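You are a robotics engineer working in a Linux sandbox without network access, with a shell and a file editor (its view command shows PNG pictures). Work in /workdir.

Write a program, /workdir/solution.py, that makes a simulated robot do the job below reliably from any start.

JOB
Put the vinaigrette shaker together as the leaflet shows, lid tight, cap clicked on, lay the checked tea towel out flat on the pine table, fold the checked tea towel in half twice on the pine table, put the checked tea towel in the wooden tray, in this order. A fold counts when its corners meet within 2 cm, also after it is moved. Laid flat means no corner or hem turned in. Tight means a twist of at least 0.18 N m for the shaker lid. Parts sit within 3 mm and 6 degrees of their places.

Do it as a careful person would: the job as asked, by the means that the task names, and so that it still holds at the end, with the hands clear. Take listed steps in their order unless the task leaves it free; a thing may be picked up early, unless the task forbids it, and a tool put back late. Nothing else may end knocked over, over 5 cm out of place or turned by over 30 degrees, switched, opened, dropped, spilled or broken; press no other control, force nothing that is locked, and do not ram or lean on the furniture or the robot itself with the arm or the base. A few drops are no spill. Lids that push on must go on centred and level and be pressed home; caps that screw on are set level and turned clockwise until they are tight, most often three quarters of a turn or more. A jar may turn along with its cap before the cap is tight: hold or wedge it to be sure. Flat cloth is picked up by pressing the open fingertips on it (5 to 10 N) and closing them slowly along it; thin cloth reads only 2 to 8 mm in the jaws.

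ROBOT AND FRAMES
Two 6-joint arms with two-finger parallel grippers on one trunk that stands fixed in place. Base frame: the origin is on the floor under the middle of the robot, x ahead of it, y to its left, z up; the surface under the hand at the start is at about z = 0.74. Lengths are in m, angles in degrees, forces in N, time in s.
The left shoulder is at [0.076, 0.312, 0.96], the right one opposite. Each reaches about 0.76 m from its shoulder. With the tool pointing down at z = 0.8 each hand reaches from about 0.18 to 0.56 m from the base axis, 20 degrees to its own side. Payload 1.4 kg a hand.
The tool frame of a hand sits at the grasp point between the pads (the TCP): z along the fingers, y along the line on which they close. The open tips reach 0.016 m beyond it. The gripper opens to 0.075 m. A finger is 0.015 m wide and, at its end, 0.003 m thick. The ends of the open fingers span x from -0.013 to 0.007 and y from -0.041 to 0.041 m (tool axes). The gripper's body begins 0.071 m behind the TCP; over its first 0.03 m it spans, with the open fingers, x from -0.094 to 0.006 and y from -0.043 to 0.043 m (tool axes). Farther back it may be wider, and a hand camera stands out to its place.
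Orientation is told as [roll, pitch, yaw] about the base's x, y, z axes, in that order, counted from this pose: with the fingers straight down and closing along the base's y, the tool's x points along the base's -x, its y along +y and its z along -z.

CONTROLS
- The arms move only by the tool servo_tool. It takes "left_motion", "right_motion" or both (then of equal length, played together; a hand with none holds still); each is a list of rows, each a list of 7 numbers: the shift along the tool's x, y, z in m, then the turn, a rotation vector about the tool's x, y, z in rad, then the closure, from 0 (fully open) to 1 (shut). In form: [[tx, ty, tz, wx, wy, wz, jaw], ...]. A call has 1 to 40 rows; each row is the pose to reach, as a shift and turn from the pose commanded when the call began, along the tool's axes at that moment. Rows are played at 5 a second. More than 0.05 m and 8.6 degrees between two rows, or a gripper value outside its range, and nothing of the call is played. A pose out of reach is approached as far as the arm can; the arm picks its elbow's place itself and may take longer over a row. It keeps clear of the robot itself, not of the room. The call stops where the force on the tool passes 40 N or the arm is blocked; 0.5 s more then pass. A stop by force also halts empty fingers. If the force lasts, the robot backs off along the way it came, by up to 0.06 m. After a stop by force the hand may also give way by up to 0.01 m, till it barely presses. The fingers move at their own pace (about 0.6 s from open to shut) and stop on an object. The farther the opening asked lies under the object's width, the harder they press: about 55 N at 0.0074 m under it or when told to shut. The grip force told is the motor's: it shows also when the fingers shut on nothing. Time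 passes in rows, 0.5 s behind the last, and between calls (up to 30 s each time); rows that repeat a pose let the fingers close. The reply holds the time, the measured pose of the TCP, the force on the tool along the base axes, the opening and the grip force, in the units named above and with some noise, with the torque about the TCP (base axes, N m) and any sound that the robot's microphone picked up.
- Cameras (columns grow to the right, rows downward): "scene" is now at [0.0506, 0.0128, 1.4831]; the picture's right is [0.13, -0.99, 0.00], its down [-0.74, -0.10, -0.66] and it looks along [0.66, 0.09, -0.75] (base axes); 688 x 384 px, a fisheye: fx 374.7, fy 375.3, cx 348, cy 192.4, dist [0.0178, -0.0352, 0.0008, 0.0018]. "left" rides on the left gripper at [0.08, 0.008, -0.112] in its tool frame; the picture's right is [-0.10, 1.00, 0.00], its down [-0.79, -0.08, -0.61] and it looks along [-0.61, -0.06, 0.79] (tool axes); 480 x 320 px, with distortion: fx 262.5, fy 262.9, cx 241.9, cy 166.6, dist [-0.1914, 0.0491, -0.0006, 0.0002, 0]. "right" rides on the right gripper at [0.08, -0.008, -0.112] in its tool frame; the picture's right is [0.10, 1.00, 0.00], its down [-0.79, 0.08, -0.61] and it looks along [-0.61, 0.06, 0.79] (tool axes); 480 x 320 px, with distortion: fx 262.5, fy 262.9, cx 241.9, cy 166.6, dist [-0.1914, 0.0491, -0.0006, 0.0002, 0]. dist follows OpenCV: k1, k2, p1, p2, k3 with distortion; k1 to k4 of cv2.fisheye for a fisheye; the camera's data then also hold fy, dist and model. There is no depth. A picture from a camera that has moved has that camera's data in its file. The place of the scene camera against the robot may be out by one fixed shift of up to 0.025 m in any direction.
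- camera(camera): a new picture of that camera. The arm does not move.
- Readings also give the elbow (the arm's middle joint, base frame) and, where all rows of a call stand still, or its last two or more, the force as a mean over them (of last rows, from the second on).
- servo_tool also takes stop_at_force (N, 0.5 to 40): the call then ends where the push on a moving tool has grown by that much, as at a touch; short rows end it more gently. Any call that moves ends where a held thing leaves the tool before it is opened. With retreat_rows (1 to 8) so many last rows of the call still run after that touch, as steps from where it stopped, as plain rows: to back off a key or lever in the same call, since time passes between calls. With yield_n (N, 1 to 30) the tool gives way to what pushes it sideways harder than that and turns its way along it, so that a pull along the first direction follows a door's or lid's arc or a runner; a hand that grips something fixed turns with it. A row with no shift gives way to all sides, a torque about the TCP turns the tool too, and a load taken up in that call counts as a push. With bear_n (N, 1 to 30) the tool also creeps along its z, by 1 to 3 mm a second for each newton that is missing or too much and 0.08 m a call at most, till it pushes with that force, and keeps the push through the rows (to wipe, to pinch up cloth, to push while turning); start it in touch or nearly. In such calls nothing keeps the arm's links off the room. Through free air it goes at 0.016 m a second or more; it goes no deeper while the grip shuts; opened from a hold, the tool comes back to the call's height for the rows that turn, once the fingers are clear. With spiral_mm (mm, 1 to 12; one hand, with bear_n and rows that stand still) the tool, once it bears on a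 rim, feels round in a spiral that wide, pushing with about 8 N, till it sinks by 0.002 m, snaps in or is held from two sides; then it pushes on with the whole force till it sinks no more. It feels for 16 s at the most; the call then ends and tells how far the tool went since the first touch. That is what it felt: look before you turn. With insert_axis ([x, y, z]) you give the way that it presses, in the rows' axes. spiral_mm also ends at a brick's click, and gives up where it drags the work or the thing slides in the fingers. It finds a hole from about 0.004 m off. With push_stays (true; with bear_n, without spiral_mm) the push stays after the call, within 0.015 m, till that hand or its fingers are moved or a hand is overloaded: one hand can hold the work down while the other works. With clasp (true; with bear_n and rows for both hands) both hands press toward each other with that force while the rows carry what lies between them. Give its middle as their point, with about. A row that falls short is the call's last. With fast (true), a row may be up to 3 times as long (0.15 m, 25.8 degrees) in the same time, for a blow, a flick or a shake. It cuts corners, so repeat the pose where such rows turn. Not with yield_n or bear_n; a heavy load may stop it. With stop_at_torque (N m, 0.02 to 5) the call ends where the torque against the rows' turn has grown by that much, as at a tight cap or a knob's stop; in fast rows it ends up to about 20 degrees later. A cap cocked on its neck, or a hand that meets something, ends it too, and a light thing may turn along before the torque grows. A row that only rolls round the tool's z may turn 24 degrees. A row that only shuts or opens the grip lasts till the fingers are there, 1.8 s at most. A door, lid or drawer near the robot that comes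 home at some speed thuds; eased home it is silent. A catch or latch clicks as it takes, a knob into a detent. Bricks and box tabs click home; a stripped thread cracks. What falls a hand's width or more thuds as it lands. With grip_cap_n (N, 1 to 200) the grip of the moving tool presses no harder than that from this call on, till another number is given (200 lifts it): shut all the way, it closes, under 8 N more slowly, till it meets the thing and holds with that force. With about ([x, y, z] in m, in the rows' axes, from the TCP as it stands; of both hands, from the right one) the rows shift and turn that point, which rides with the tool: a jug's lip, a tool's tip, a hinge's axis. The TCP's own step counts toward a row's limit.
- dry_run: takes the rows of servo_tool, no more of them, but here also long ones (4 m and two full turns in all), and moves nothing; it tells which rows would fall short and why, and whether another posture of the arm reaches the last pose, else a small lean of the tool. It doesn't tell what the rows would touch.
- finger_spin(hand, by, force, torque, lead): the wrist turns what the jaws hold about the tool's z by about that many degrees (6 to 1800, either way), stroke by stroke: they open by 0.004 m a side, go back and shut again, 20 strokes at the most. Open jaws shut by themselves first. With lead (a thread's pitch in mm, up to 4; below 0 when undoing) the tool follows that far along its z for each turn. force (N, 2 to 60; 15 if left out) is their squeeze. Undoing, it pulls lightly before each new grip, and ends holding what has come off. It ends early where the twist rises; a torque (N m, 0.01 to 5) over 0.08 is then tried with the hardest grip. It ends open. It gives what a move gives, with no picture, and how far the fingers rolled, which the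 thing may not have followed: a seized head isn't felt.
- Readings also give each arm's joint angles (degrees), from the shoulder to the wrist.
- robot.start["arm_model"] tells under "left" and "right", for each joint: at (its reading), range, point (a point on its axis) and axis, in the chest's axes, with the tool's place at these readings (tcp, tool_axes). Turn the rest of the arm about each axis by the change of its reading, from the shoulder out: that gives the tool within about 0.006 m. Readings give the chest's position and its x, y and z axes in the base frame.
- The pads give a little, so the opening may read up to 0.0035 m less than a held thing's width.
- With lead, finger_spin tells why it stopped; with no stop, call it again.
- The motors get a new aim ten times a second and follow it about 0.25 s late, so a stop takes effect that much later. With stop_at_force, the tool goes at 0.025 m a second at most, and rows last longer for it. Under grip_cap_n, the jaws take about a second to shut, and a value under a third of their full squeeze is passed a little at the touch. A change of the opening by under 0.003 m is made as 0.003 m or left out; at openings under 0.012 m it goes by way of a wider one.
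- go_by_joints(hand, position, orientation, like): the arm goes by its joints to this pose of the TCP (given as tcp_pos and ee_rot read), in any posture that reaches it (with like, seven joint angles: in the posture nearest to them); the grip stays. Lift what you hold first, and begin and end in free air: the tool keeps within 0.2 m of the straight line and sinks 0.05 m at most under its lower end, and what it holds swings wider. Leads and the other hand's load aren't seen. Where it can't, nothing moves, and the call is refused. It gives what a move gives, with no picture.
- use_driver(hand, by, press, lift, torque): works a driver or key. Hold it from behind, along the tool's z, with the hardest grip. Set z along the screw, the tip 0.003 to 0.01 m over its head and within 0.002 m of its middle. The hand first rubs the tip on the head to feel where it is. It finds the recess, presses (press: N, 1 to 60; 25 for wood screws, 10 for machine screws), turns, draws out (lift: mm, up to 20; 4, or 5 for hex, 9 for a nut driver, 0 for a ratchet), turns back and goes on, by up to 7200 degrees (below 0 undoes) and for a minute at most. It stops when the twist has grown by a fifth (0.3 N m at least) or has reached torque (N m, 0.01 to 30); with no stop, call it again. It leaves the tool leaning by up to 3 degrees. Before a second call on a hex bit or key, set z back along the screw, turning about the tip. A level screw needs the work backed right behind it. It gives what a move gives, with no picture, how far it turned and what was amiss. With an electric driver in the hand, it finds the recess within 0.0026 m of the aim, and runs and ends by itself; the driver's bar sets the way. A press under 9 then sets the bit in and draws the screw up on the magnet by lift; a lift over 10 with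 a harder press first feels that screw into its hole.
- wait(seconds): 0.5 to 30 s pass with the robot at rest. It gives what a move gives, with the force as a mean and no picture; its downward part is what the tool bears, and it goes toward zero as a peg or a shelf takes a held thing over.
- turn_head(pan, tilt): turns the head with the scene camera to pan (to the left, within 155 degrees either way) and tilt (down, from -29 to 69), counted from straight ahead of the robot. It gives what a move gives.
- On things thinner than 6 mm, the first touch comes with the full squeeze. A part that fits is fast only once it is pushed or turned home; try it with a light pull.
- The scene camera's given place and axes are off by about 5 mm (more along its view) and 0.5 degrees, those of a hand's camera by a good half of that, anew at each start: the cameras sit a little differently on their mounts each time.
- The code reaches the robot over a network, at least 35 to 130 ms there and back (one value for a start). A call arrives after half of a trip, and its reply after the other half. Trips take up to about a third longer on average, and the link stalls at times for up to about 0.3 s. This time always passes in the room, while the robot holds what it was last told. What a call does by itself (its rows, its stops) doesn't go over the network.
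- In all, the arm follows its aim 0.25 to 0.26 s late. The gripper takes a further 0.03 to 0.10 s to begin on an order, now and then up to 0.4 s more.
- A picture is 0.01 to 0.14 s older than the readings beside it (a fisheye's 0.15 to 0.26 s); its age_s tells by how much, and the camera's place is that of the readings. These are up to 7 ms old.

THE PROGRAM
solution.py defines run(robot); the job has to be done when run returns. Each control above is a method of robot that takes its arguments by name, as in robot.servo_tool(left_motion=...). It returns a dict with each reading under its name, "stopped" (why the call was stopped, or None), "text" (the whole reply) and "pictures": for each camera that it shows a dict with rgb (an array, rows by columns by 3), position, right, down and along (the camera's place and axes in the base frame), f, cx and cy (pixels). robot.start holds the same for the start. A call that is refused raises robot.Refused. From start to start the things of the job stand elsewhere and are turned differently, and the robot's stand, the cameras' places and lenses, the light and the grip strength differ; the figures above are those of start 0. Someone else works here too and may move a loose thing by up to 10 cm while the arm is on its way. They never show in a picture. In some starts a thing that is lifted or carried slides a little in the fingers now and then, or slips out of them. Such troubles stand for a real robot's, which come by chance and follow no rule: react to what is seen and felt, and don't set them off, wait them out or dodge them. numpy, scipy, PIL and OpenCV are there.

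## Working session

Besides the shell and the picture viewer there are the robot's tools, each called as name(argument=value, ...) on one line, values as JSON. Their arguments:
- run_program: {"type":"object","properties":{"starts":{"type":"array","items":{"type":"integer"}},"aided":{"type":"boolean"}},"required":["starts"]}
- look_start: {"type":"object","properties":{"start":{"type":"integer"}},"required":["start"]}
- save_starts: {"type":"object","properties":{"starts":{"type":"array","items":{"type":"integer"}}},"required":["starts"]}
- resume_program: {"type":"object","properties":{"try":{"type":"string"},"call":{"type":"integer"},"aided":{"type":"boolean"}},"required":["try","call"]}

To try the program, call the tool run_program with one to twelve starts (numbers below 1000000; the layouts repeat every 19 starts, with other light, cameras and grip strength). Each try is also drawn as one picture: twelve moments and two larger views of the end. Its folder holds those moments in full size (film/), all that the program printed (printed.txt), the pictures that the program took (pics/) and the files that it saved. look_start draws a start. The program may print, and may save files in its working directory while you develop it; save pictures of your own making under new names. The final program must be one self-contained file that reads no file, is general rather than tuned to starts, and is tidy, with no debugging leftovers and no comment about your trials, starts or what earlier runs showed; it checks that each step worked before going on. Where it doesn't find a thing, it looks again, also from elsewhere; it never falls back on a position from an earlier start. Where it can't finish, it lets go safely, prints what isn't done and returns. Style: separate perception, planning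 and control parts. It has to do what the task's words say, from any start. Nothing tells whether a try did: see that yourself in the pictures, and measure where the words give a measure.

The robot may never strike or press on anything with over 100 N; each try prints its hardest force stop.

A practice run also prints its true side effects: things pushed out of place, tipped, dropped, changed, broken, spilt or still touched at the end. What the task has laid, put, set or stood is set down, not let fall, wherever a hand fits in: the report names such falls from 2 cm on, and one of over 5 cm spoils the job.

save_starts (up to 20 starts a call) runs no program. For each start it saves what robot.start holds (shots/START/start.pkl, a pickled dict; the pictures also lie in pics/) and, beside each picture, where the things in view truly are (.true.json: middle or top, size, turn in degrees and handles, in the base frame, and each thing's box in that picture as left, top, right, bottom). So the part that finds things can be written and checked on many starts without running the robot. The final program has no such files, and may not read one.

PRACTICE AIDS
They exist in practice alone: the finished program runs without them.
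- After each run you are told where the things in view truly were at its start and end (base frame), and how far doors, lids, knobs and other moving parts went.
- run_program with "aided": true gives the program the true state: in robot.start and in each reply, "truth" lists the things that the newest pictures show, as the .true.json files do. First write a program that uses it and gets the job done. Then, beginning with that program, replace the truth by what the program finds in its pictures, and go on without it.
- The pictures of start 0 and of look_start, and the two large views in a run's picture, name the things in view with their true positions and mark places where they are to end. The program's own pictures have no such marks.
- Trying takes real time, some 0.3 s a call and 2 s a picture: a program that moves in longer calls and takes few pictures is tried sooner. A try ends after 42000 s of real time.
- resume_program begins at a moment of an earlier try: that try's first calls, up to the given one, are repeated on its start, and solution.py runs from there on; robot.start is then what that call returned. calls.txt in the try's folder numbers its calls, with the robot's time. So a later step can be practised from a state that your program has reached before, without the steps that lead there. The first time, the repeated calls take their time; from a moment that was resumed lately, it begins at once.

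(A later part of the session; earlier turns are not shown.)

```bash
cd /workdir/dev && cat src/60_towel.py
```

```text
def fingertips(arm):
    return arm.pose.to_base(TIPS)


class ClothHandler:
    """Pinches, carries and lets go of cloth."""

    EMPTY = 0.0008
    RIDGE_GAP, RIDGE_FORCE = 0.056, 9

    def __init__(self, rig, layout, parts):
        self.rig, self.layout = rig, layout
        self.room = Room(layout, parts, heap=False)
        self.grips = {}

    def survey(self):
        return Cloth(self.rig.look(), self.layout)

    def glance(self, arm, point):
        return Cloth(self.rig.look(arm), self.layout, patch(point))

    def close_look(self, point, way=-UP):
        """The cloth about a point, seen by the nearer hand that can get there."""
        for arm in sorted(self.rig.arms, key=lambda arm: norm(point - arm.chain.base)):
            if pose := plan_view(self.rig.arms, arm, point, self.room, way):
                self.rig.travel(arm, pose, 0.87, hold=3, gap=WIDEST)
                keep("close", point, way, arm.name)  #DBG
                return self.glance(arm, point)
        raise Trouble("no hand gets a close view of the towel")

    def hover(self, poses):
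        """Brings the open hands over {arm: Pose}, to where their cameras have a good view."""
        self.rig.follow({arm: [overhead(arm, pose.shifted(vec(0, 0.06 * arm.side, 0))), overhead(arm, pose, pose.p[2] + 0.065)]
                         for arm, pose in poses.items()}, hold=3, gap=WIDEST, grip_cap_n=200)

    def press(self, poses, force):
        """Sets the fingertips down at {arm: Pose}. Returns how far over these they came to rest."""
        pushes, low = dict.fromkeys(poses, 0.0), {arm: pose.raised(0.004) for arm, pose in poses.items()}
        self.rig.straight(low, pace=0.006, free=False)
        for _ in range(7):
            light = [arm for arm in poses if arm.force[2] < force - 2]
            if not light:
                break
            for arm in light:
                pushes[arm] += min(force - arm.force[2], 4 if arm.force[2] < 3 else 7)
            self.rig.follow({arm: [low[arm]] for arm in light}, least=2, push={arm: -UP * pushes[arm] for arm in light}, free=False)
        trace("pressed", [(mm(a.pose.p - p.p), round(a.force[2], 1)) for a, p in poses.items()])  #DBG
        return {arm: arm.pose.p[2] - pose.p[2] for arm, pose in poses.items()}

    def press_on(self, poses, gap, force, within=0.0025):
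        """The same for open hands that hover, and are first brought to within so much of their places."""
        high = {arm: pose.raised(0.02) for arm, pose in poses.items()}
        self.rig.straight(high, pace=0.015, gap=gap)
        self.rig.settle(high, within=within, tries=4)
        return self.press(poses, force)

    def level(self, arms, gap):
        """Tips the pressing hands till both fingers of each bear."""
        bounds, last = {arm: [-math.inf, math.inf] for arm in arms}, dict.fromkeys(arms, 0)
        log = {arm: [] for arm in arms}  #DBG
        for _ in range(9):
            goals = {}
            for arm in arms:
                axes, roll = arm.pose.R, math.degrees(arm.pose.R[2, 1])
                lever = (arm.torque - np.cross(axes @ TIPS, arm.force)) @ unit(np.cross(axes[:, 1], UP)) / max(arm.force[2], 3)
                log[arm].append(mm(lever))  #DBG
                if abs(lever) > 0.22 * gap:
                    way, bounds[arm][int(lever < 0)] = np.sign(lever), roll
                    step = np.clip((bounds[arm][int(lever > 0)] - roll) * way / 2, 0.2, 0.8 * min(2 * abs(lever) / gap, 1) ** 2 + 0.1)
                    goals[arm], last[arm] = rolled(arm.target, way * (step + 0.3 * (way != last[arm]))), way
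            if not goals:
                break
            self.rig.nudge(goals)
        trace("level", list(log.values()))  #DBG

    def work_jaws(self, goals, gap, rows):
        """Opens or shuts the fingers on cloth while the hands go to {arm: Pose}.

        Cloth that gives in the jaws ends a call as if it had been dropped, so the call is taken up again.
        """
        push = {arm: arm.load for arm in goals}
        for _ in range(4):
            with contextlib.suppress(Dropped):
                return self.rig.follow({arm: [pose] for arm, pose in goals.items()}, gap=gap, push=push, least=rows, hold=3, free=False)
            for arm in goals:
                arm.gap, rows = arm.opening, 4

    def pinch(self, inwards, sags, advance=0.0):
        """Shuts the pressing fingers along the cloth and lifts them clear.

        {arm: bearing} leads into the cloth; the hands may advance that way as they shut.
        """
        self.work_jaws({arm: arm.target.shifted(heading(inward) * advance) for arm, inward in inwards.items()}, 0, rows=8)
        self.rig.straight({arm: arm.pose.raised(0.006) for arm in inwards}, pace=0.01)
        self.grips.update({arm: Grip(station_of(arm), inward, sags[arm]) for arm, inward in inwards.items()})
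        trace("pinched", [(a.name, a.opening, round(yaw_of(a.pose)), round(angle_between(a.pose.R[:, 2], -UP)), towel_held(a)) for a in inwards])  #DBG
        self.check_grips()

    def take_ridges(self, sheet, ridges):
        """Pinches {arm: Ridge}, after a close look at each place."""
        gap, inwards = self.RIDGE_GAP, {arm: sheet.yaw + ridge.inward for arm, ridge in ridges.items()}
        points = {arm: sheet.at(*ridge.spot) + heading(inwards[arm]) * ridge.inset for arm, ridge in ridges.items()}
        poses = {arm: plan_ridge(arm, points[arm], inwards[arm], self.room, gap, ridge.pitch, ridge.leeway)
                 for arm, ridge in ridges.items()}
        if None in poses.values():
            raise Trouble("the towel's edge is out of reach")
        for holder, (arm, pose) in itertools.product(self.grips, poses.items()):
            self.rig.straight({holder: giving_way(self.rig.arms, holder, arm, [pose, overhead(arm, pose, pose.p[2] + 0.065)])}, pace=0.012)
        self.hover(poses)
        for arm, ridge in ridges.items():
            cloth, inward = self.glance(arm, points[arm]), heading(inwards[arm])
            seen = sheet.seen_again(ridge.spot, cloth)
            beyond = None if seen is None else cloth.edge_offset(seen, heading(inwards[arm] + 90), -inward, (-0.02, 0.02), 0.03)
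            trace("ridge", arm.name, None if seen is None else mm(seen - sheet.at(*ridge.spot)), beyond and mm(beyond))  #DBG
            if seen is None:
                raise Trouble("the towel is not where it was")
            poses[arm] = poses[arm].shifted(seen + inward * (ridge.inset - (beyond or 0)) - points[arm])
        sags = self.press_on(poses, gap, self.RIDGE_FORCE, 0.0015)
        self.level(poses, gap)
        self.pinch(inwards, sags)

    def smooth_out(self, goals, gap):
        """Opens the pressing fingers while the hands go to {arm: Pose}, which flattens the ridges that they had pinched up."""
        self.work_jaws(goals, gap, rows=8)
        self.rig.relax(*goals)
        self.release(*goals, gap=gap)

    def pat(self, corners, puller=None):
        """Turns {arm: Corner} down. The fingers stay off the cloth on their way, as they would drag it along.

        A `puller` then draws its corner outward while the other hand keeps pressing.
        """
        strokes = {arm: stroke for arm, corner in corners.items() if (stroke := plan_stroke(self.rig.arms, arm, corner, self.room, 0.008))}
        if not strokes:
            return
        self.rig.follow({arm: [overhead(arm, stroke[0], 0.86), stroke[0].raised(0.025)] for arm, stroke in strokes.items()}, gap=0.008)
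        sags = self.press({arm: stroke[0] for arm, stroke in strokes.items()}, 5)
        self.rig.follow({arm: [pose.raised(max(sags[arm], -0.002)) for pose in stroke[1:-1]] for arm, stroke in strokes.items()}, pace=0.008)
        self.press({arm: stroke[-1] for arm, stroke in strokes.items()}, 7)
        if puller and len(strokes) > 1:
            routes = {arm: [arm.target.shifted(-0.02 * corners[arm].inward * (arm is puller))] for arm in strokes}
            if puller.margin(routes[puller][0]) > 1:
                self.rig.follow(routes, pace=0.004, push={arm: arm.load for arm in strokes}, free=False)
                trace("pulled", [(mm(a.pose.p - a.target.p), a.force) for a in strokes])  #DBG
                self.rig.relax(*strokes)
        self.rig.straight({arm: arm.target.raised(0.02) for arm in strokes}, pace=0.012, hold=0)
        self.rig.straight({arm: overhead(arm, stroke[0], 0.86) for arm, stroke in strokes.items()}, hold=0)
        trace("patted", [arm.name for arm in strokes])  #DBG

    def check_grips(self):
        for arm in self.grips:
            if arm.opening < self.EMPTY:
                raise Dropped(f"the {arm.name} hand has no hold on the towel")

    def carry(self, ways, pace=0.025, **options):
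        """Takes the fingertips together along {arm: [Station]}, and goes on if the cloth only gave in the jaws."""
        routes = plan_carry(self.rig.arms, ways)
        trace("carry", round(min(arm_gap(self.rig.arms, dict(zip(routes, ps))) for ps in zip(*routes.values())), 3), [(max(round(angle_between(p.R[:, 2], -UP)) for p in r), round(angle_between(r[-1].R[:, 2], -UP)), round(yaw_of(r[-1])), round(1000 * norm(r[-1].to_base(TIPS) - ways[a][-1].point))) for a, r in routes.items()])  #DBG
        for _ in range(3):
            with contextlib.suppress(Dropped):
                self.rig.follow(routes, pace=pace, **options)
                break
            self.check_grips()
            reached = np.argmin(sum(norm(np.array([pose.p for pose in route]) - arm.pose.p) for arm, route in routes.items()))
            routes = {arm: route[reached:] for arm, route in routes.items()}
        self.check_grips()

    def release(self, *arms, gap=0.045):
        """Opens the fingers and takes them up over everything."""
        for arm in arms:
            self.grips.pop(arm, None)
        self.work_jaws({arm: arm.target for arm in arms}, gap, rows=5)
        self.rig.straight({arm: overhead(arm, arm.target, arm.target.p[2] + 0.05) for arm in arms}, pace=0.012, hold=0)
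        self.rig.straight({arm: overhead(arm, arm.target.shifted(vec(0, 0.04 * arm.side, 0))) for arm in arms}, hold=0)

    def put_down(self, *arms):
        """Lowers what the hands hold onto whatever lies under them and lets go."""
        heights = ndimage.maximum_filter(self.layout.heights * ~self.layout.leaflet, 19)
        stations = {arm: station_of(arm) for arm in arms}
        for station in stations.values():
            station.point[2] = TABLE + 0.018 + self.layout.at(station.point[None], heights)[0]
        self.rig.follow(plan_carry(self.rig.arms, {arm: [station] for arm, station in stations.items()}), pace=0.02)
        self.release(*arms)

    def free_hands(self):
        """Sets the towel down in the middle of the bare pine, if it is held, and parks the hands."""
        self.grips = {arm: grip for arm, grip in self.grips.items() if arm.opening >= self.EMPTY}
        with contextlib.suppress(Trouble):
            if idle := [arm for arm in self.rig.arms if arm not in self.grips]:
                self.release(*idle)
                park(self.rig, *idle)
            if self.grips:
                self.carry(plan_setting_down(self.layout, {arm: station_of(arm) for arm in self.grips}))
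                self.put_down(*self.grips)
        if self.grips:
            self.release(*self.grips)
        park(self.rig)


class Spreader(ClothHandler):
    """Opens the towel out and lays it flat, with a long hem toward the robot.

    `side` tells in which direction the hands go as they lay cloth down, or which long hem is meant.
    """

    AWAY, BACK = 1, -1
    INSET, PULL = 0.02, 3
    HELD_INSET, GATHERED = 0.032, 0.046

    def __init__(self, rig, layout, parts):
        super().__init__(rig, layout, parts)
        self.place = plan_spread(layout)
        self.depths = 0.195, self.place.centre[0] + room_beyond(layout, self.place)

    @staticmethod
    def gap_for(corner):
        return 0.042 if corner.sound else 0.052

    def corner_pose(self, arm, corner, facing, inset=INSET):
        """The pose astride a corner, as near to its tip as the hand can get; or None."""
        poses = (plan_pinch(self.rig.arms, arm, corner.tip + corner.inward * (inset + deeper), astride(corner, facing),
                            self.room, self.gap_for(corner)) for deeper in (0, 0.012, 0.025))
        return next(filter(None, poses), None)

    def take_corners(self, corners, facing, inset=INSET):
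        """Pinches {arm: Corner}, after a close look at each. A hand that misses tries again, farther in."""
        poses = {arm: self.corner_pose(arm, corner, facing, inset) for arm, corner in corners.items()}
        if None in poses.values():
            raise Trouble("a corner of the towel is out of reach")
        self.hover(poses)
        for arm, corner in corners.items():
            cloth = self.glance(arm, corner.tip)
            seen = cloth.corner_near(corner, 0.025) or cloth.corner_toward(-corner.inward, corner.tip, 0.07)
            trace("corner", arm.name, round(corner.angle), corner.sound, seen and (round(seen.angle), mm(seen.tip - corner.tip), near_truth(seen.tip)))  #DBG
            if seen is None:
                raise Trouble("the towel is not where it was")
            corners = {**corners, arm: replace(corner, tip=seen.tip, inward=seen.inward if seen.angle < 110 else corner.inward)}
            poses[arm] = self.corner_pose(arm, corners[arm], facing, inset) or poses[arm]
        gap = max(map(self.gap_for, corners.values()))
        sags = self.press_on(poses, gap, 8)
        self.level([arm for arm in corners if corners[arm].sound], gap)
        try:
            self.pinch({arm: bearing(corner.inward) for arm, corner in corners.items()}, sags)
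        except Dropped:
            if inset > self.INSET + 0.012:
                raise
            missed = {arm: corner for arm, corner in corners.items() if arm.opening < self.EMPTY}
            self.release(*missed)
            self.take_corners(missed, facing, inset + 0.007)

    def span(self):
        return norm(fingertips(self.rig.left) - fingertips(self.rig.right))

    def station(self, arm, along, height, span, trailing):
        """A hand's station over the towel's place. Its corner points at the other's, and `trailing` degrees away from the robot."""
        station = self.grips[arm].station(self.place.at(along, arm.side * span / 2, TABLE + height), self.place.yaw - arm.side * (90 - trailing))
        return Station(vec(np.clip(station.point[0], *self.depths), station.point[1:]), np.clip(station.yaw, -95, 95), UPRIGHT)

    def pull(self, force):
        return {arm: heading(self.place.yaw + 90 * arm.side) * force for arm in self.rig.arms}

    def abreast(self, stations, span, trailing, pull=0, **options):
        """Takes both hands, `span` apart, through (along, height) stations."""
        self.carry({arm: [self.station(arm, *station, span, trailing) for station in stations] for arm in self.rig.arms},
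                   push=self.pull(pull), **options)

    def stretch(self, station, trailing):
        """Lifts the towel and moves the hands apart till it holds them back. Returns its length between them."""
        span = self.span() - 0.015
        self.carry({arm: [replace(station_of(arm), point=at_height(fingertips(arm), max(fingertips(arm)[2], TABLE + 0.12)))]
                    for arm in self.rig.arms}, hold=0)
        for wanted in np.arange(span, 0.68, 0.02):
            self.abreast([station], wanted, trailing, free=wanted == span)
            tension = -np.mean([arm.force @ way for arm, way in self.pull(1).items()])
            if tension > self.PULL and wanted > span:
                trace("stretched", span, wanted, self.span(), tension, towel_truth(self.rig.look() and None))  #DBG
                return self.span() - 0.001 * (tension - self.PULL)
        raise Dropped("the towel does not come taut between the hands")

    def trail(self):
        """Hangs the towel from the right hand and trails it over the table. Returns its lowest corner."""
        right, y, lower = self.rig.right, min(self.place.centre[1] + 0.17, 0.07), 0
        start = station_of(right)
        self.carry({right: [replace(start, point=at_height(start.point, 0.9) + vec(0.2 * (0.4 - start.point[0]), 0, 0))]}, hold=0)
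        for last in (False, False, True):
            self.carry({right: [Station(vec(0.42, y - 0.06, 1.12), 20, UPRIGHT), Station(vec(0.4, y, 1.37 - lower), 30, UPRIGHT)]}, hold=6)
            self.carry({right: [Station(vec(0.4, y - aside, z - lower), yaw, UPRIGHT)
                                for aside, z, yaw in ((0.1, 1.31, 0), (0.3, 1.17, -40), (0.52, 1.0, -70))]})
            tip = self.survey().corner_toward(heading(90))
            trace("trailed", tip and (tip.tip, round(tip.angle), near_truth(tip.tip)))  #DBG
            if tip is None:
                raise Dropped("the towel does not trail on the table")
            if (last or tip.angle < 115) and self.corner_pose(self.rig.left, tip, False):
                return tip
            lower = np.clip(lower + 0.9 * (y - 0.2 - tip.tip[1]), 0, 0.14)
        raise Trouble("the towel's lowest corner is out of reach")

    def show(self, side):
        """Lays out the towel, which hangs doubled between the hands, so that the corner of one half shows."""
        way = [(side * along - 0.008, height) for along, height in ((-0.165, 0.35), (-0.02, 0.225), (0.06, 0.16), (0.133, 0.08))]
        self.abreast(way, self.stretch(way[0], 0) - 0.004, 0, 1)
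        cloth = self.survey()
        trace("shown", side, [(round(c.angle), c.sound, mm(norm(c.tip - fingertips(self.rig.right))), near_truth(c.tip, 0.03)) for c in cloth.corners if c.tip[0] * side < 0.4 * side])  #DBG
        return cloth

    def open_out(self, cloth, *hints):
        """From any heap: hangs the towel by a corner and takes the lowest one too, so that a third one shows.

        If the two are opposite corners, one hand changes over to the third and the towel is laid out.
        """
        (left, right), upper = self.rig.arms, 0
        first = next((corner for corner in [*hints, *first_corners(cloth)] if self.corner_pose(right, corner, False)), None)
        if first is None:
            raise Trouble("the towel is out of reach")
        self.take_corners({right: first}, False if first.sound else None)
        self.take_corners({left: self.trail()}, False)
        for side in (self.AWAY, self.BACK):
            cloth, held = self.show(side), {arm: fingertips(arm) for arm in self.rig.arms}
            if self.span() < 0.5:
                break
            upper = upper_half(cloth, *held.values()) if side == self.AWAY else -upper
            if third := third_corner(cloth, held, upper):
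                self.put_down(third[0])
                self.take_corners(dict([third]), side == self.BACK)
                return self.lay_out(-side, 0.02)
        self.put_down(left, right)

    def hem(self, cloth, side, blunt=False):
        """The corners, by hand, at the ends of a long hem; None unless both are sound, or may be `blunt`."""
        ways = {arm: heading(self.place.yaw + arm.side * (90 - 45 * side)) for arm in self.rig.arms}
        corners = {arm: cloth.corner_toward(way) for arm, way in ways.items()}
        if not all(corner and (corner.sound or blunt) for corner in corners.values()) or len(cloth.top.points) < (75 if blunt else 35):
            return None
        corners = {arm: corner if corner.sound else replace(corner, inward=-ways[arm]) for arm, corner in corners.items()}
        length = norm(np.subtract(*(cloth.top.spot(corner.tip) for corner in corners.values())))
        across = corners[self.rig.left].tip - corners[self.rig.right].tip
        trace("hem", side, blunt, mm(length), mm(norm(across)), round(bearing(across)), [(round(c.angle), near_truth(c.tip)) for c in corners.values()])  #DBG
        return corners if (10.5 if blunt else 11.8) * CHECK < length < 13.2 * CHECK and abs(bearing(across) - 90) < 30 else None

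    def lay_out(self, side, doubt=0.008):
        """Hangs the towel from the held corners and lays it out.

        The hands part as they open, so that no finger pushes slack into a hem. Beside the board they stay in the air.
        """
        arms, trailing, drop = self.rig.arms, -45 * side, self.place.size[0] - self.HELD_INSET
        *way, end = [(side * (drop - self.place.size[0] / 2 + ahead), height) for ahead, height in laying(drop, 0.03, doubt)]
        span = self.stretch((way[0][0] + 0.05 * side, drop + 0.02), trailing)
        self.abreast(way[:1], span, trailing, self.PULL, hold=5)
        spy("hang")  #DBG
        ends = {arm: self.station(arm, *end, span, trailing) for arm in arms}
        parting = {arm: heading(self.place.yaw + arm.side * (90 + trailing))
                   * np.clip(self.layout.tray.distance(ends[arm].point) - 0.035, 0, self.GATHERED / 2) for arm in arms}
        pressing = [arm for arm in arms if self.layout.board.distance(ends[arm].point) > 0.05]
        for arm in arms:
            ends[arm].point[2] += 0 if arm in pressing else BOARD_HEIGHT + 0.002
            ends[arm] = plan_landing(arms, arm, ends[arm], parting[arm], self.room)
        self.carry({arm: [replace(self.station(arm, *station, span, trailing), lean=ends[arm].lean) for station in way[1:]] + [ends[arm]]
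                    for arm in arms}, 0.016, push=self.pull(self.PULL))
        spy("landed")  #DBG
        if pressing:
            self.press({arm: arm.target.raised(-end[1]) for arm in pressing}, 7)
        self.smooth_out({arm: arm.target.shifted(parting[arm]) for arm in arms}, self.GATHERED)

    def lay_again(self, cloth, side):
        """Takes a long hem, by choice the one on this side, and lays the towel out anew. Returns which, or 0 if none shows."""
        for blunt, each in itertools.product((False, True), (side, -side)):
            if corners := self.hem(cloth, each, blunt):
                self.take_corners(corners, each == self.AWAY)
                trace("pass", each, "blunt" if blunt else "astride")  #DBG
                self.lay_out(each)
                return each
        return 0

    def smooth(self, sheet):
        """Turns the corners down and draws each diagonal taut."""
        for far, near in itertools.permutations(self.rig.arms):
            self.pat({near: sheet.corner(self.BACK, near.side), far: sheet.corner(self.AWAY, far.side)}, far)

    def open_sheet(self, cloth):
        """The towel as a Sheet if most of it lies open with a long hem toward the robot, or else None."""
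        if len(cloth.top.points) < 60:
            return None
        sheet = Sheet(cloth, self.place.yaw)
        trace("flat?", len(sheet.weave.points), mm(sheet.size), mm(sheet.sides()), mm(sheet.raggedness()), [int(c.sound) for c in cloth.corners], round(sheet.yaw), mm(sheet.at(-sheet.size[0] / 2, 0)[0]), *sides())  #DBG
        return sheet if 0.28 < sheet.size[0] < 0.39 and sheet.size[1] > 0.42 and abs(sheet.yaw) < 25 else None

    def lies_well(self, sheet):
        """Whether the sheet has its full size and lies within reach for folding."""
        return ((sheet.size > (0.345, 0.485)).all() and (sheet.sides() > (0.335, 0.475)).all()
                and -0.012 < sheet.at(-sheet.size[0] / 2, 0)[0] - NEAREST_HEM < 0.03 and abs(sheet.yaw) < 12)

    def spread(self, *hints, rounds=40):
        """Lays the towel out till it lies flat, and returns it as a Sheet. `hints` are corners known to be its own."""
        side, passes, patted = self.BACK, 0, False
        for count in range(rounds):
            cloth = self.survey()
            trace("laid", count, towel_truth()); mark(f"laid{count}", self)  #DBG
            sheet = self.open_sheet(cloth)
            ready = sheet is not None and self.lies_well(sheet)
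            if ready and patted and sheet.raggedness() < 0.014:
                return sheet
            patted = ready and not patted
            try:
                if patted:
                    self.smooth(sheet)
                elif passes < 5 and (side := self.lay_again(cloth, -side)):
                    passes += 1
                else:
                    side, passes = self.BACK, 0
                    self.open_out(cloth, *hints * (count == 0))
                park(self.rig)
            except Trouble as trouble:
                print(f"While laying the towel out: {trouble}.")
                trace("TROUBLE", trouble)  #DBG
                side, passes = -side, passes + 1
                self.free_hands()
        raise Trouble("the towel does not come to lie flat")


class Folder(ClothHandler):
    """Halves the towel by lifting it along its middle, so that both halves hang, and laying it down again."""

    def lift_doubled(self, height, pull):
        """Lifts the held middle straight up. Returns its length between the hands."""
        starts = {arm: station_of(arm) for arm in self.rig.arms}
        across = at_height(starts[self.rig.left].point - starts[self.rig.right].point, 0)
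        for level, pace in ((0.03, 0.008), (height, 0.02)):
            self.carry({arm: [replace(start, point=at_height(start.point, TABLE + level + self.grips[arm].sag))]
                        for arm, start in starts.items()}, pace, hold=0, push={arm: unit(across) * arm.side * pull for arm in starts})
        return norm(across)

    def lay_doubled(self, span, drop, crease, way, pull, back, drag, doubt=0.02, floor=0.008, grip=0.4, again=False):
        """Lays both hanging halves out along `way`, with the crease ending at a place and the fingers pointing `back` degrees backward."""
        arms, along = self.rig.arms, heading(way)
        stations = laying(drop, drag, doubt, floor, grip)
        stations = [(-0.6 * drop, 0.6 * drop), (-drop, drop + 0.045)] * again + [(stations[0][0], drop + 0.045)] + stations[1:]
        outward = {arm: heading(way + 90 * arm.side) for arm in arms}
        ways = {arm: [self.grips[arm].station(vec(crease, TABLE + height) + outward[arm] * span / 2 + along * ahead,
                                              way - 90 * arm.side, -along * back * max(1 - height / drop, 0))
                      for ahead, height in stations] for arm in arms}
        push = {arm: outward[arm] * pull for arm in arms}
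        self.carry({arm: ways[arm][:1 + 2 * again] for arm in arms}, 0.02, hold=5, push=push)
        spy("hanging"); trace("hangs", *uv(way))  #DBG
        self.carry({arm: ways[arm][1 + 2 * again:] for arm in arms}, 0.012, push=push)
        spy("down"); trace("lies", *uv(way), [mm(a.pose.p - a.target.p) for a in arms])  #DBG

    def leave_crease(self, way, wipe):
        """Lets go of the crease and wipes it over."""
        arms = self.rig.arms
        self.rig.relax(*arms)
        if wipe:
            self.grips.clear()
            self.work_jaws({arm: arm.target for arm in arms}, 0.02, rows=4)
            self.carry({arm: [replace(station_of(arm), point=station_of(arm).point + heading(way) * wipe)] for arm in arms}, 0.012)
        self.release(*arms, gap=0.02 if wipe else 0.045)
        park(self.rig)

    def take_across(self, sheet):
        for arm in self.rig.arms:
            self.take_ridges(sheet, {arm: Ridge(sheet.size / 2 * (-arm.side, 0), 90 - 90 * arm.side)})
        mark("held1", self)  #DBG
        return sheet.half(1) - 0.022, vec(0.41, min(lane(self.layout)[1] - 0.06, 0.06)), 80

    def take_again(self, sheet, inset=0.011, pitch=27):
        self.take_ridges(sheet, {self.rig.right: Ridge(sheet.size / 2 * (0, -1), 90, inset, pitch, 6),
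                                 self.rig.left: Ridge(sheet.size / 2 * (0, 1), -90, 0.016, 10)})
        mark("held2", self)  #DBG
        return sheet.half(0) - 0.028, vec(0.47, np.clip(np.mean(lane(self.layout)) - 0.05, -0.18, -0.06)), -35


class Stower(ClothHandler):
    """Moves the folded towel into the tray without letting it hang."""

    def turn_to_tray(self, sheet):
        """Presses on the towel and slides it to lie beside the tray, square to it. The sheet's axis runs to its crease."""
        right, tray = self.rig.right, self.layout.tray
        start, end = sheet.at(0, 0), tray.at(0, TRAY_SIZE[1] / 2 + 0.06 + sheet.half(0))
        turn = wrap(tray.yaw - 90 - sheet.yaw)
        poses = [tips_at(start + (end - start) * share, tool_axes(sheet.yaw + 90 + turn * share)) for share in np.linspace(0, 1, 9)]
        self.hover({right: poses[0]})
        sag = self.press_on({right: poses[0]}, WIDEST, 6, 0.005)[right]
        self.level([right], WIDEST)
        tilt = poses[0].R.T @ right.target.R
        self.rig.follow({right: [Pose(pose.p + UP * sag, pose.R @ tilt) for pose in poses[1:]]}, pace=0.012, push={right: -UP * 6})
        trace("slid", right.force)  #DBG
        self.rig.relax(right)
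        self.release(right, gap=WIDEST)
        park(self.rig, right)

    def draw_in(self, sheet, lift=0.05, inset=0.018, flatten=True):
        """Takes the towel by the middle of its crease and draws it low over the tray's wall."""
        right, tray, wall = self.rig.right, self.layout.tray, TRAY_SIZE[1] / 2
        self.take_ridges(sheet, {right: Ridge(sheet.size / 2 * (1, 0), 180, inset, 10)})
        spy("pinched", right); trace("pinch3", *uv(sheet.yaw))  #DBG
        way = [(wall + 0.04, 0.7 * lift), (wall, lift), (0.05, lift), (0, 0.8 * lift), (inset + 0.014 - wall, 0.018)]
        self.carry({right: [self.grips[right].station(tray.at(0.005, across, TABLE + height), tray.yaw + 90) for across, height in way]}, 0.012)
        spy("in"); trace("in", *uv(sheet.yaw))  #DBG
        if flatten:
            self.press({right: right.target.raised(-0.01)}, 7)
            self.smooth_out({right: right.target}, self.RIDGE_GAP)
        else:
            self.release(right)
        park(self.rig, right)
```

```bash
cd /workdir/dev && cat src/26_cloth.py src/32_cloth_planning.py
```

```text
CLOTH = Grid((0.15, 0.72), (-0.76, 0.5), 0.002)
CLOTH_LEVEL = TABLE + 0.002
CHECK = 0.04


@dataclass
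class Corner:
    """A corner of the cloth's outline: its tip, its bisector and the angle between its sides.

    It is `sound` if it lies flat and the stripes run along its sides, so that it is one of the towel's own.
    """
    tip: np.ndarray
    inward: np.ndarray
    angle: float = 180
    sound: bool = False


def contour_of(mask, grid):
    """The outline of a mask, anticlockwise, with a point every millimetre."""
    contours, _ = cv2.findContours(mask.astype(np.uint8), cv2.RETR_EXTERNAL, cv2.CHAIN_APPROX_NONE)
    if not contours or cv2.contourArea(max(contours, key=len)) * grid.cell ** 2 < 4e-4:
        return np.zeros((0, 2))
    points = ndimage.gaussian_filter1d(grid.place(max(contours, key=len)[:, 0, ::-1]), 1.2, axis=0, mode="wrap")
    points = np.vstack([points, points[:1]])
    marks = np.r_[0, np.cumsum(norm(np.diff(points, axis=0)))]
    points = np.array([np.interp(np.arange(0, marks[-1], 0.001), marks, column) for column in points.T]).T
    return points if cross2(points, np.roll(points, -1, 0)).sum() > 0 else points[::-1]


def line_through(points):
    """A point on the line that fits the points best, and its direction from first to last."""
    way = np.linalg.svd(points - points.mean(0), full_matrices=False)[2][0]
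    return points.mean(0), way * np.sign(way @ (points[-1] - points[0]))


def corners_of(contour, reach=35, bluntest=130):
    """The jutting corners of a contour, judged by `reach` millimetres of each side."""
    if len(contour) < 3 * reach:
        return []
    back, ahead = (unit(np.roll(contour, shift, 0) - contour) for shift in (reach, -reach))
    angles = np.degrees(np.arctan2(cross2(ahead, back), (ahead * back).sum(1))) % 360
    corners = []
    for index in np.flatnonzero((angles == ndimage.minimum_filter1d(angles, reach + 1, mode="wrap")) & (angles < bluntest)):
        (a, u), (b, v) = (line_through(contour.take(index + way * np.arange(6, reach + 1), 0, mode="wrap"))
                          for way in (1, -1))
        tip = a + u * cross2(b - a, v) / max(cross2(u, v), 1e-6)
        if norm(tip - contour[index]) > 0.008:
            tip, u, v = contour[index], ahead[index], back[index]
        corners.append(Corner(vec(tip, TABLE), vec(unit(u + v), 0), angle_between(u, v)))
    return corners


def checks_in(red, mask, grid):
    """The middles of the red squares in which the towel's stripes cross."""
    red = ndimage.gaussian_filter(red, 0.0028 / grid.cell)
    peaks = np.argwhere((red == ndimage.maximum_filter(red, round(0.016 / grid.cell) | 1)) & mask & (red > 0.2))
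    peaks = peaks[((peaks > 0) & (peaks < np.array(red.shape) - 1)).all(1)]
    if not len(peaks):
        return np.zeros((0, 2))
    peaks = peaks[red[tuple(peaks.T)] > 0.62 * np.percentile(red[tuple(peaks.T)], 80)]
    middle = red[tuple(peaks.T)]
    sides = np.array([[red[tuple((peaks + way * step).T)] for step in np.eye(2, dtype=int)] for way in (-1, 1)])
    return grid.place(peaks + ((sides[1] - sides[0]) / np.maximum(4 * middle - 2 * sides.sum(0), 1e-6)).T)


class Weave:
    """A run of checks that belong to one unbroken piece of the cloth, grown from one of them.

    `weft` holds their places on the cloth itself and `points` those on the table.
    """

    def __init__(self, checks, seed, yaw, slack=0.007):
        self.weft, self.points = np.zeros((0, 2)), np.zeros((0, 2))
        if not len(checks):
            return
        tree, self.axes = cKDTree(checks), np.array([heading(yaw)[:2], heading(yaw + 90)[:2]])
        taken = {(0, 0): tree.query(seed[:2])[1]}
        while len(taken) > len(self.points):
            self.weft, self.points = CHECK * np.array(list(taken)), checks[list(taken.values())]
            for cell in sorted({(i + a, j + b) for i, j in taken for a, b in ((1, 0), (-1, 0), (0, 1), (0, -1))} - set(taken)):
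                miss, index = tree.query(self.place(CHECK * vec(cell)))
                if miss < slack and index not in taken.values():
                    taken[cell] = index

    def _near(self, spot):
        """The affine map from the cloth to the table that holds about a spot on the cloth."""
        offsets = self.weft - spot
        weights = 1 / (1 + (norm(offsets) / 0.05) ** 4)
        design = np.c_[offsets, np.ones(len(offsets))]
        stiff = np.diag([1, 1, 0]) * 2e-4 * weights.max()
        return np.linalg.solve(design.T * weights @ design + stiff,
                               design.T * weights @ self.points + stiff[:, :2] @ self.axes)

    def place(self, spot):
        """Where a spot of the cloth lies on the table."""
        return self._near(spot)[2]

    def spot(self, place):
        """Which spot of the cloth lies at a place on the table."""
        spot = self.weft[np.argmin(norm(self.points - place[:2]))]
        for _ in range(2):
            local = self._near(spot)
            spot = spot + np.linalg.solve(local[:2].T, place[:2] - local[2])
        return spot


class Cloth:
    """The towel as one view shows it, taken to lie on the table."""

    def __init__(self, view, layout, grid=CLOTH):
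        colours = Colours(view)
        self.grid, self.mask = grid, layout.towel(view, grid)
        self.contour = contour_of(self.mask, grid)
        self.area = self.mask.sum() * grid.cell ** 2
        self.checks = checks_in(view.from_above(colours.red, grid, CLOTH_LEVEL), self.mask, grid)
        shown = view.from_above((~colours.dark).astype(np.float32), grid) > 0.9
        shown[[0, -1]] = shown[:, [0, -1]] = False
        self.shown = grown(shown, -round(0.006 / grid.cell))
        self.corners = [replace(corner, sound=self._sound(corner)) for corner in corners_of(self.contour) if self.shows(corner.tip[None])[0]]

    def _sound(self, corner):
        near, yaw = self.checks[norm(self.checks - (corner.tip + corner.inward * 0.045)[:2]) < 0.065], bearing(corner.inward) + 45
        return (abs(corner.angle - 92) < 25 and len(Weave(near, corner.tip + corner.inward * 0.035, yaw).points) > 3
                and abs(weave_yaw(near, yaw) - yaw) < 14)

    def run_to(self, corner):
        """The unbroken run of checks that ends at a corner."""
        return Weave(self.checks, corner.tip + corner.inward * 0.035, bearing(corner.inward) + 45)

    def shows(self, points):
        """Which of the points are in the picture and not behind a gripper."""
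        return ndimage.map_coordinates(self.shown, self.grid.cells(points).T, order=0)

    def corner_near(self, guess, within):
        """The corner that is most like an expected one, or None."""
        return best((norm(corner.tip - guess.tip) + angle_between(corner.inward, guess.inward) / 3000, corner)
                    for corner in self.corners
                    if norm(corner.tip - guess.tip) < within and angle_between(corner.inward, guess.inward) < 60)

    def edge_offset(self, start, along, outward, span, within=0.02):
        """How far the outline lies outward of an expected edge, over a span of its length; or None."""
        offsets = self.contour - start[:2]
        course = unit(np.roll(self.contour, -5, 0) - np.roll(self.contour, 5, 0))
        on_edge = (abs(offsets @ along[:2] - np.mean(span)) < np.ptp(span) / 2) & (abs(offsets @ outward[:2]) < within)
        on_edge &= (cross2(outward, course) > 0.85) & self.shows(self.contour)
        return np.median(offsets[on_edge] @ outward[:2]) if on_edge.sum() > 8 else None

    def tip_toward(self, way, near=None, within=1.0):
        """The part of the outline that juts out farthest this way, or None."""
        points = self.contour if near is None else self.contour[norm(self.contour - near[:2]) < within]
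        if not len(points):
            return None
        tip = vec(points[np.argmax(points @ way[:2])], TABLE)
        cells = self.grid.points(TABLE)[self.mask]
        return Corner(tip, unit(cells[norm(cells - tip) < 0.035].mean(0) - tip))

    def corner_toward(self, way, near=None, within=1.0):
        """The corner that points this way; failing that the outline's blunt tip; or None."""
        tip = self.tip_toward(way, near, within)
        return tip and (self.corner_near(Corner(tip.tip, -way), 0.03) or tip)

    def top(self):
        """The largest run of checks, which is that of the layer on top."""
        weaves, seeds = [Weave(self.checks[:0], None, 0)], self.checks
        while len(seeds) > 3 and len(weaves) < 9:
            seed = seeds[np.argmin(norm(seeds - seeds.mean(0)))]
            weaves.append(Weave(self.checks, seed, weave_yaw(self.checks[norm(self.checks - seed) < 0.065], 0), 0.005))
            seeds = seeds[cKDTree(weaves[-1].points).query(seeds)[0] > 0]
        return max(weaves, key=lambda weave: len(weave.points))


def weave_yaw(checks, about):
    """The bearing of the stripes that run nearest to the bearing `about`."""
    pairs = cKDTree(checks).query_pairs(1.15 * CHECK, output_type="ndarray")
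    steps = (checks[pairs[:, 1]] - checks[pairs[:, 0]]) @ (1, 1j)
    return about + wrap(np.angle((steps ** 4).sum(), deg=True) / 4 - about, 90)


class Sheet:
    """Cloth that lies as a rectangle, open or folded, measured on the weave of its top layer."""

    def __init__(self, cloth, yaw):
        if len(cloth.checks) < 9:
            raise Trouble("the towel's checks do not show")
        self.cloth, self.yaw = cloth, weave_yaw(cloth.checks, yaw)
        self.weave = Weave(cloth.checks, cloth.checks.mean(0), self.yaw)
        rim = np.array([self.weave.spot(point) for point in cloth.contour[::3]])
        low, high = np.percentile(rim, (4, 96), axis=0)
        shares = (2 * rim - low - high) / (high - low)
        low, high = np.array([[np.median(rim[side * shares[:, axis] >= abs(shares).max(1), axis]) for axis in (0, 1)]
                              for side in (-1, 1)])
        self.middle, self.size = (low + high) / 2, high - low
        self.rim = rim - self.middle

    def at(self, along, across):
        """Where the spot lies that is so far from the middle, along the stripes of `yaw` and to their left."""
        return vec(self.weave.place(self.middle + (along, across)), TABLE)

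    def half(self, axis):
        """Half of the sheet's true length along one of its axes."""
        end = np.eye(2)[axis] * self.size / 2
        return norm(self.at(*end) - self.at(*-end)) / 2

    def corner(self, along, across):
        """The corner that lies to these sides, 1 or -1, of the middle."""
        return Corner(self.at(*self.size / 2 * (along, across)), -heading(self.yaw + bearing((along, across))), 90, True)

    def sides(self):
        """How long the shorter of the two sides along each axis is."""
        tips = np.array([[self.corner(along, across).tip for across in (-1, 1)] for along in (-1, 1)])
        return vec(*(norm(np.diff(tips, axis=axis)).min() for axis in (0, 1)))

    def raggedness(self):
        """How far the outline falls short of the rectangle at most, at a side or at a corner."""
        corners = np.array(list(itertools.product((-0.5, 0.5), repeat=2))) * self.size
        return max(-(abs(self.rim) - self.size / 2).max(1).min(), cKDTree(self.rim).query(corners)[0].max())

    def seen_again(self, spot, cloth):
        """Where a spot, counted from the middle, lies in a closer view of the cloth; None if that view differs."""
        if len(cloth.checks) < 4:
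            return None
        misses, matches = cKDTree(cloth.checks).query(self.weave.points)
        anchor = np.argmin(norm(self.weave.points - self.at(*spot)[:2]) + 2 * misses)
        weave = Weave(cloth.checks, cloth.checks[matches[anchor]], self.yaw)
        if len(weave.points) < 4 or misses[anchor] > 0.024:
            return None
        return vec(weave.place(self.middle + spot - self.weave.weft[anchor]), TABLE)


def patch(point, reach=0.1):
    return Grid((point[0] - reach, point[0] + reach), (point[1] - reach, point[1] + reach), 0.001)


TIPS = vec(-0.001, 0, 0.016)
USUAL_TOWEL, NEAREST_HEM = (0.35, 0.49), 0.225
PRESS_DEPTH = 0.025


def plan_spread(layout):
    """Where the towel is to lie, with a long hem toward the robot: off the tray, and off the board if it can be."""
    options, paper = [], cKDTree(WORKTOP.points(0)[layout.leaflet][:, :2])
    tray, board = (slab.outline(0.02)[0] for slab in (layout.tray, layout.board))
    for y, yaw in itertools.product(np.arange(-0.25, 0.1, 0.005), range(-6, 7, 2)):
        spread = Slab(vec(NEAREST_HEM + 0.005 + USUAL_TOWEL[0] / 2, y), yaw, USUAL_TOWEL)
        wants = (3 * (0.03 - spread.distance(tray).min()), 0.025 - spread.distance(board).min(),
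                 0.06 - paper.query(spread.outline(0.03)[0])[0].min())
        options.append((np.square(np.maximum(wants, 0)).sum() + (yaw / 300) ** 2 + (y / 30) ** 2, spread))
    return best(options)


def room_beyond(layout, spread):
    """How far from the middle of its place, away from the robot, the towel may hang without touching the leaflet."""
    paper = (WORKTOP.points(0)[layout.leaflet][:, :2] - spread.centre) @ spread.axes.T
    ahead = paper[abs(paper[:, 1]) < spread.size[1] / 2 + 0.02, 0]
    return min(ahead.min(initial=1.0) - 0.015, 0.615 - spread.centre[0])


def lane(layout):
    """Between which values of y the pine is bare, from the tray to the board."""
    return layout.tray.corners()[:, 1].max(), layout.board.corners()[:, 1].min()


def tips_at(point, axes):
    """The tool's pose in which the fingertips stand on a point."""
    return Pose(point - axes @ TIPS + UP * 0.007 * abs(axes[2, 0]), axes)


def yaw_of(pose):
    """The yaw that a tool would have if it were swung to point down."""
    return bearing(-(rotation_between(pose.R[:, 2], -UP) @ pose.R[:, 0]))


def lean_of(pose):
    return unit(at_height(pose.R[:, 2], 0)) * angle_between(pose.R[:, 2], -UP)


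@dataclass
class Station:
    """Where a hand that carries cloth is to have its fingertips, and its yaw.

    `lean` is the level vector, in degrees, along which it would like to point its fingers.
    """
    point: np.ndarray
    yaw: float
    lean: np.ndarray

    def toward(self, other, share):
        return Station(*(a + (b - a) * share for a, b in zip(vars(self).values(), vars(other).values())))

    @property
    def fingers(self):
        return rotation(np.cross(self.lean, UP)) @ -UP


UPRIGHT = np.zeros(3)


def station_of(arm):
    """The station of an arm's target. The yaw is counted on from the arm's outward bearing."""
    pose, out = arm.target, arm.outward(arm.target.p)
    return Station(pose.to_base(TIPS), out + wrap(yaw_of(pose) - out), lean_of(pose))


@dataclass
class Grip:
    """How a hand took the cloth: its station, the bearing from there into the cloth, and how high the table read."""
    taken: Station
    inward: float
    sag: float

    def station(self, point, inward, lean=UPRIGHT):
        """The station at a point in which the cloth leaves the fingers as it did, but at the bearing `inward`."""
        turn = wrap(inward - self.inward)
        return Station(point + UP * self.sag, self.taken.yaw + turn, rotation(UP * turn) @ self.taken.lean + lean)


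def subdivided(ways):
    """The ways, {arm: [Station]}, from where the arms are and in short steps that they take together."""
    ways = {arm: [station_of(arm)] + way for arm, way in ways.items()}
    counts = np.max([[math.ceil(max(norm(b.point - a.point) / 0.04, abs(b.yaw - a.yaw) / 15, 0.5))
                      for a, b in zip(way, way[1:])] for way in ways.values()], axis=0)
    return {arm: [a.toward(b, k / count) for a, b, count in zip(way, way[1:], counts) for k in range(1, count + 1)]
            for arm, way in ways.items()}


def strain(arms, postures, stations):
    """How much {arm: joint angles} miss {arm: Station} and crowd the robot itself, as residuals."""
    residuals, postures = [], {arm: postures.get(arm, arm.goal) for arm in arms}
    for arm, station in stations.items():
        pose = arm.chain.true_pose(postures[arm], arm.errors)
        body, wrist = pose.to_base(BODY_CORNERS), pose.to_base(Chain.WRIST) - arm.chain.base
        residuals += [(pose.to_base(TIPS) - station.point) / 0.0002, wrap(yaw_of(pose) - station.yaw) / 2,
                      (pose.R[:, 2] - station.fingers) / 0.4, max(0.06 - wrist @ heading(postures[arm][0]), 0) / 0.004,
                      np.maximum(10 - np.minimum(postures[arm] - Chain.LOW, Chain.HIGH - postures[arm]), 0) / 1.5,
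                      np.maximum(0.012 - body_gaps(arm.chain.balls(postures[arm])), 0) / 0.002,
                      np.maximum(0.012 - np.minimum(platform_gaps(body), body[:, 2] - TABLE - TRAY_HEIGHT), 0) / 0.002]
    return vec(*residuals, np.maximum(0.036 - arm_gaps(postures), 0) / 0.004)


def plan_carry(arms, ways):
    """The poses along {arm: [Station]}. The hands lean as far as reach and the room between them call for."""
    tracks, routes, count = subdivided(ways), {arm: [] for arm in ways}, len(ways)
    low, high = np.tile(Chain.LOW + 2, count), np.tile(Chain.HIGH - 2, count)
    joints = np.clip(vec(*(arm.goal for arm in tracks)), low + 0.1, high - 0.1)
    for stations in zip(*tracks.values()):
        stations, last = dict(zip(tracks, stations)), joints
        joints = least_squares(lambda q: vec(strain(arms, dict(zip(tracks, q.reshape(-1, 6))), stations), (q - last) / 40),
                               last, bounds=(low, high), x_scale=10, ftol=1e-3, max_nfev=25).x
        for (arm, station), q in zip(stations.items(), joints.reshape(-1, 6)):
            routes[arm].append(arm.chain.true_pose(q, arm.errors))
            if norm(routes[arm][-1].to_base(TIPS) - station.point) > 0.03:
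                raise Trouble(f"the {arm.name} arm does not reach {np.round(station.point, 2)}")
    return routes


def footing(layout, point, margin=0.008):
    """The point on the table, or on the board where that lies within a margin."""
    return at_height(point, TABLE + BOARD_HEIGHT * (layout.board.distance(point) < margin))


def plan_pinch(arms, arm, point, yaws, room, gap):
    """A pose with both fingertips level on a point, at one of the yaws, a list of (cost, yaw); or None."""
    options, point = [], footing(room.layout, point)
    for (cost, yaw), pitch in itertools.product(yaws, (0, 8, -8, 16, -16, 24, -24, 32, -32, 40, -40)):
        pose = tips_at(point, tool_axes(yaw, pitch))
        cost += abs(pitch) / 16 + awkwardness(arm, pose, room, gap, sink=PRESS_DEPTH)
        if cost < math.inf:
            spare = min(arm_gap(arms, {arm: each}) for each in (pose, pose.raised(0.04)))
            options.append((cost + 8 * max(1 - spare / 0.04, 0) if spare > 0.005 else math.inf, pose))
    return best(options)


def astride(corner, facing=None):
    """The yaws at which the fingers stand on either side of a corner; by choice with the camera
    over the cloth if `facing` is true, and on the other side if it is false."""
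    inward = bearing(corner.inward)
    return [(abs(turn) / 12 + 6 * (facing is not None and facing != (side == 180)), inward + side + turn)
            for side in (0, 180) for turn in (0, 15, -15, 30, -30, 45, -45)]


def first_corners(cloth):
    """Where to take a heap, in the order of how likely each place is one of the towel's own corners."""
    if not len(cloth.contour):
        return []
    corners = sorted(cloth.corners, key=lambda corner: (not corner.sound, corner.angle > 105, abs(corner.angle - 90) if corner.sound else -corner.tip[0]))
    tips = [replace(tip, inward=heading(way + 180)) for way in (0, -90, 90, 180) if (tip := cloth.tip_toward(heading(way)))]
    lies_ahead = np.ptp(cloth.contour[:, 0]) > np.ptp(cloth.contour[:, 1])
    return [corner for corner in corners if corner.sound] + tips[:int(lies_ahead)] + corners + tips


def upper_half(cloth, left, right):
    """Which half lies on top when the towel trails toward the robot, doubled between corners at these two points.

    It is the one whose stripes show in the middle: 1 if its corner lies to the left, -1 to the right, 0 if unsure.
    """
    way = bearing(left - right)
    checks = (cloth.checks - (left + right)[:2] / 2) @ np.array([heading(way)[:2], heading(way + 90)[:2]]).T
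    checks = checks[(abs(checks[:, 0]) < 0.13) & (checks[:, 1] < 0.08)]
    pairs = cKDTree(checks).query_pairs(1.3 * CHECK, output_type="ndarray")
    slants = np.angle((checks[pairs[:, 1]] - checks[pairs[:, 0]]) @ (1, 1j), deg=True) % 180
    families = [slants[abs(slants - middle) < 30] for middle in (45, 135)]
    if min(map(len, families)) < 4:
        return 0
    skew = 180 - sum(map(np.median, families))
    trace("upper", skew)  #DBG
    return int(np.sign(skew)) if abs(skew) > 4 else 0


def third_corner(cloth, held, upper):
    """The corner of the upper half when the towel is doubled between two hands at {arm: point}.

    Returns the arm that a short hem joins to it, and the corner; None if it does not show.
    """
    options = []
    for corner, (arm, other) in itertools.product(cloth.corners, itertools.permutations(held)):
        if arm.side != -upper and 0.38 < norm(corner.tip - held[other]) < 0.49 and 0.18 < norm(corner.tip - held[arm]) < 0.36:
            run = len(cloth.run_to(corner).points)
            trace("third", arm.name, round(corner.angle), corner.sound, run, near_truth(corner.tip, 0.03))  #DBG
            options.append((-run if run >= (4 if upper else 18) else math.inf, (arm, corner)))
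    return best(options)


def plan_landing(arms, arm, station, onward, room):
    """The station, leant so that both fingertips stand level on the table and can go on by a shift."""
    pose = plan_pinch(arms, arm, station.point + onward, [(abs(turn) / 8, station.yaw + turn) for turn in (0, 15, -15, 30, -30)], room, 0.05)
    if pose is None:
        return station
    return Station(station.point, station.yaw + wrap(yaw_of(pose) - station.yaw), lean_of(pose))


def plan_setting_down(layout, stations):
    """The ways on which hands at {arm: Station} draw a towel to the middle of the bare pine."""
    middle, points = np.mean(lane(layout)), [station.point for station in stations.values()]
    half = min(norm(points[0] - points[-1]) / 2, 0.2)
    asides = (half, half) if len(points) > 1 else (-0.08, 0.1)
    return {arm: [replace(station, point=at_height(station.point, max(station.point[2], TABLE + 0.12)))]
            + [Station(vec(x, middle + arm.side * aside, TABLE + height), np.clip(station.yaw, -70, 70), UPRIGHT)
               for x, aside, height in zip((0.34, 0.46), asides, (0.3, 0.08))] for arm, station in stations.items()}


@dataclass
class Ridge:
    """Where a hand gathers a sheet along its edge: at a spot counted from the middle, and `inset` in from there at the
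    bearing `inward` from the sheet's axis. The fingers point `pitch` degrees, give or take `leeway`, into the cloth."""
    spot: np.ndarray
    inward: float
    inset: float = 0.012
    pitch: float = 0
    leeway: float = 22


def plan_ridge(arm, point, inward, room, gap, pitch, leeway):
    """A pose that gathers the cloth along a hem, with the fingers pointing about `pitch` into the cloth; or None."""
    poses = [(lean * side, tips_at(footing(room.layout, point), tool_axes(inward + 90 - 90 * side, lean)))
             for side in (1, -1) for lean in range(-42, 43, 3)]
    return best((((lean - pitch) / leeway) ** 2 + 0.5 * awkwardness(arm, pose, room, gap, sink=PRESS_DEPTH), pose) for lean, pose in poses)


def plan_stroke(arms, arm, corner, room, gap):
    """The poses of fingertips that start on the cloth and turn a raised corner outward and down; or None."""
    yaws = [(abs(turn) / 45, arm.outward(corner.tip) + turn) for turn in range(-90, 91, 15)]
    for last in (0.012, 0.02):
        end = corner.tip + corner.inward * last
        if pose := plan_pinch(arms, arm, end, yaws, room, gap):
            arc = (0.06, 0), (0.058, 0.005), (0.046, 0.006), (0.037, 0.014), (0.027, 0.018), (last + 0.005, 0.014), (last, 0.007), (last, 0)
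            return [pose.shifted(footing(room.layout, corner.tip + corner.inward * inside, 0.02 if height else 0.008)
                                 - footing(room.layout, end) + UP * height) for inside, height in arc]
    return None


def plan_view(arms, arm, point, room, way=-UP):
    """The pose from which a hand's camera sees a point over its fingertips, as nearly along `way` as it can; or None."""
    ray, options = arm.mount.R @ unit(vec(0, -0.33, 1)), []
    for slant, spin in itertools.product(range(-20, 51, 10), range(0, 360, 15)):
        sight = rotation(np.cross(heading(arm.outward(point)), UP) * slant) @ way
        axes = rotation(sight * spin) @ rotation_between(ray, sight)
        pose = Pose(point - 0.21 * sight - axes @ arm.mount.p, axes)
        cost = abs(slant) / 4 + awkwardness(arm, pose, room, WIDEST, 0.02)
        if cost < math.inf and arm_gap(arms, {arm: pose}) > 0.03:
            options.append((cost, pose))
    return best(options)


def giving_way(arms, holder, other, poses):
    """The pose in which a hand keeps its fingertips where they are and leaves the other arm room for its poses."""
    stations, postures = {holder: station_of(holder)}, [other.joints_for(pose) for pose in poses]
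    fit = least_squares(lambda q: vec(*(strain(arms, {holder: q, other: posture}, stations) for posture in postures)),
                        np.clip(holder.goal, Chain.LOW + 2.1, Chain.HIGH - 2.1), bounds=(Chain.LOW + 2, Chain.HIGH - 2),
                        x_scale=10, ftol=1e-3, max_nfev=40)
    return holder.chain.true_pose(fit.x, holder.errors)


def rolled(pose, angle):
    """The pose, tipped about its fingertips so that one finger comes down and the other goes up."""
    return pose.turned(rotation(unit(np.cross(pose.R[:, 1], UP)) * angle), pose.to_base(TIPS))


def draping(height, tension):
    """How far short of its end a hand is that holds cloth at this height, with the weight of `tension` pulling it back."""
    hanging = math.sqrt(height * height + 2 * height * tension)
    return hanging - tension * math.asinh(hanging / tension)


def laying(drop, drag, doubt=0.02, floor=0.008, grip=0.4):
    """The (distance from the end, height) stations of hands that lay out cloth which hangs `drop` below them.

    They glide in at a shallow angle, so that the table draws the hem out instead of turning it under,
    and then go `drag` farther than the cloth is long, so that it stays taut.
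    """
    glide = [(-4 * doubt - 0.005, drop + doubt), (-4 * doubt, drop + doubt - 0.01), (0, drop - doubt - 0.01)]
    stations = [(ahead - drop - drag, height) for ahead, height in glide]
    for height in np.arange(drop - doubt - 0.035, floor + 0.017, -0.025):
        ahead = -drag * math.sqrt(height / drop) - draping(height, grip * (drop - height))
        stations.append((max(ahead, stations[-1][0]), height))
    return stations + [(0, floor)]
```

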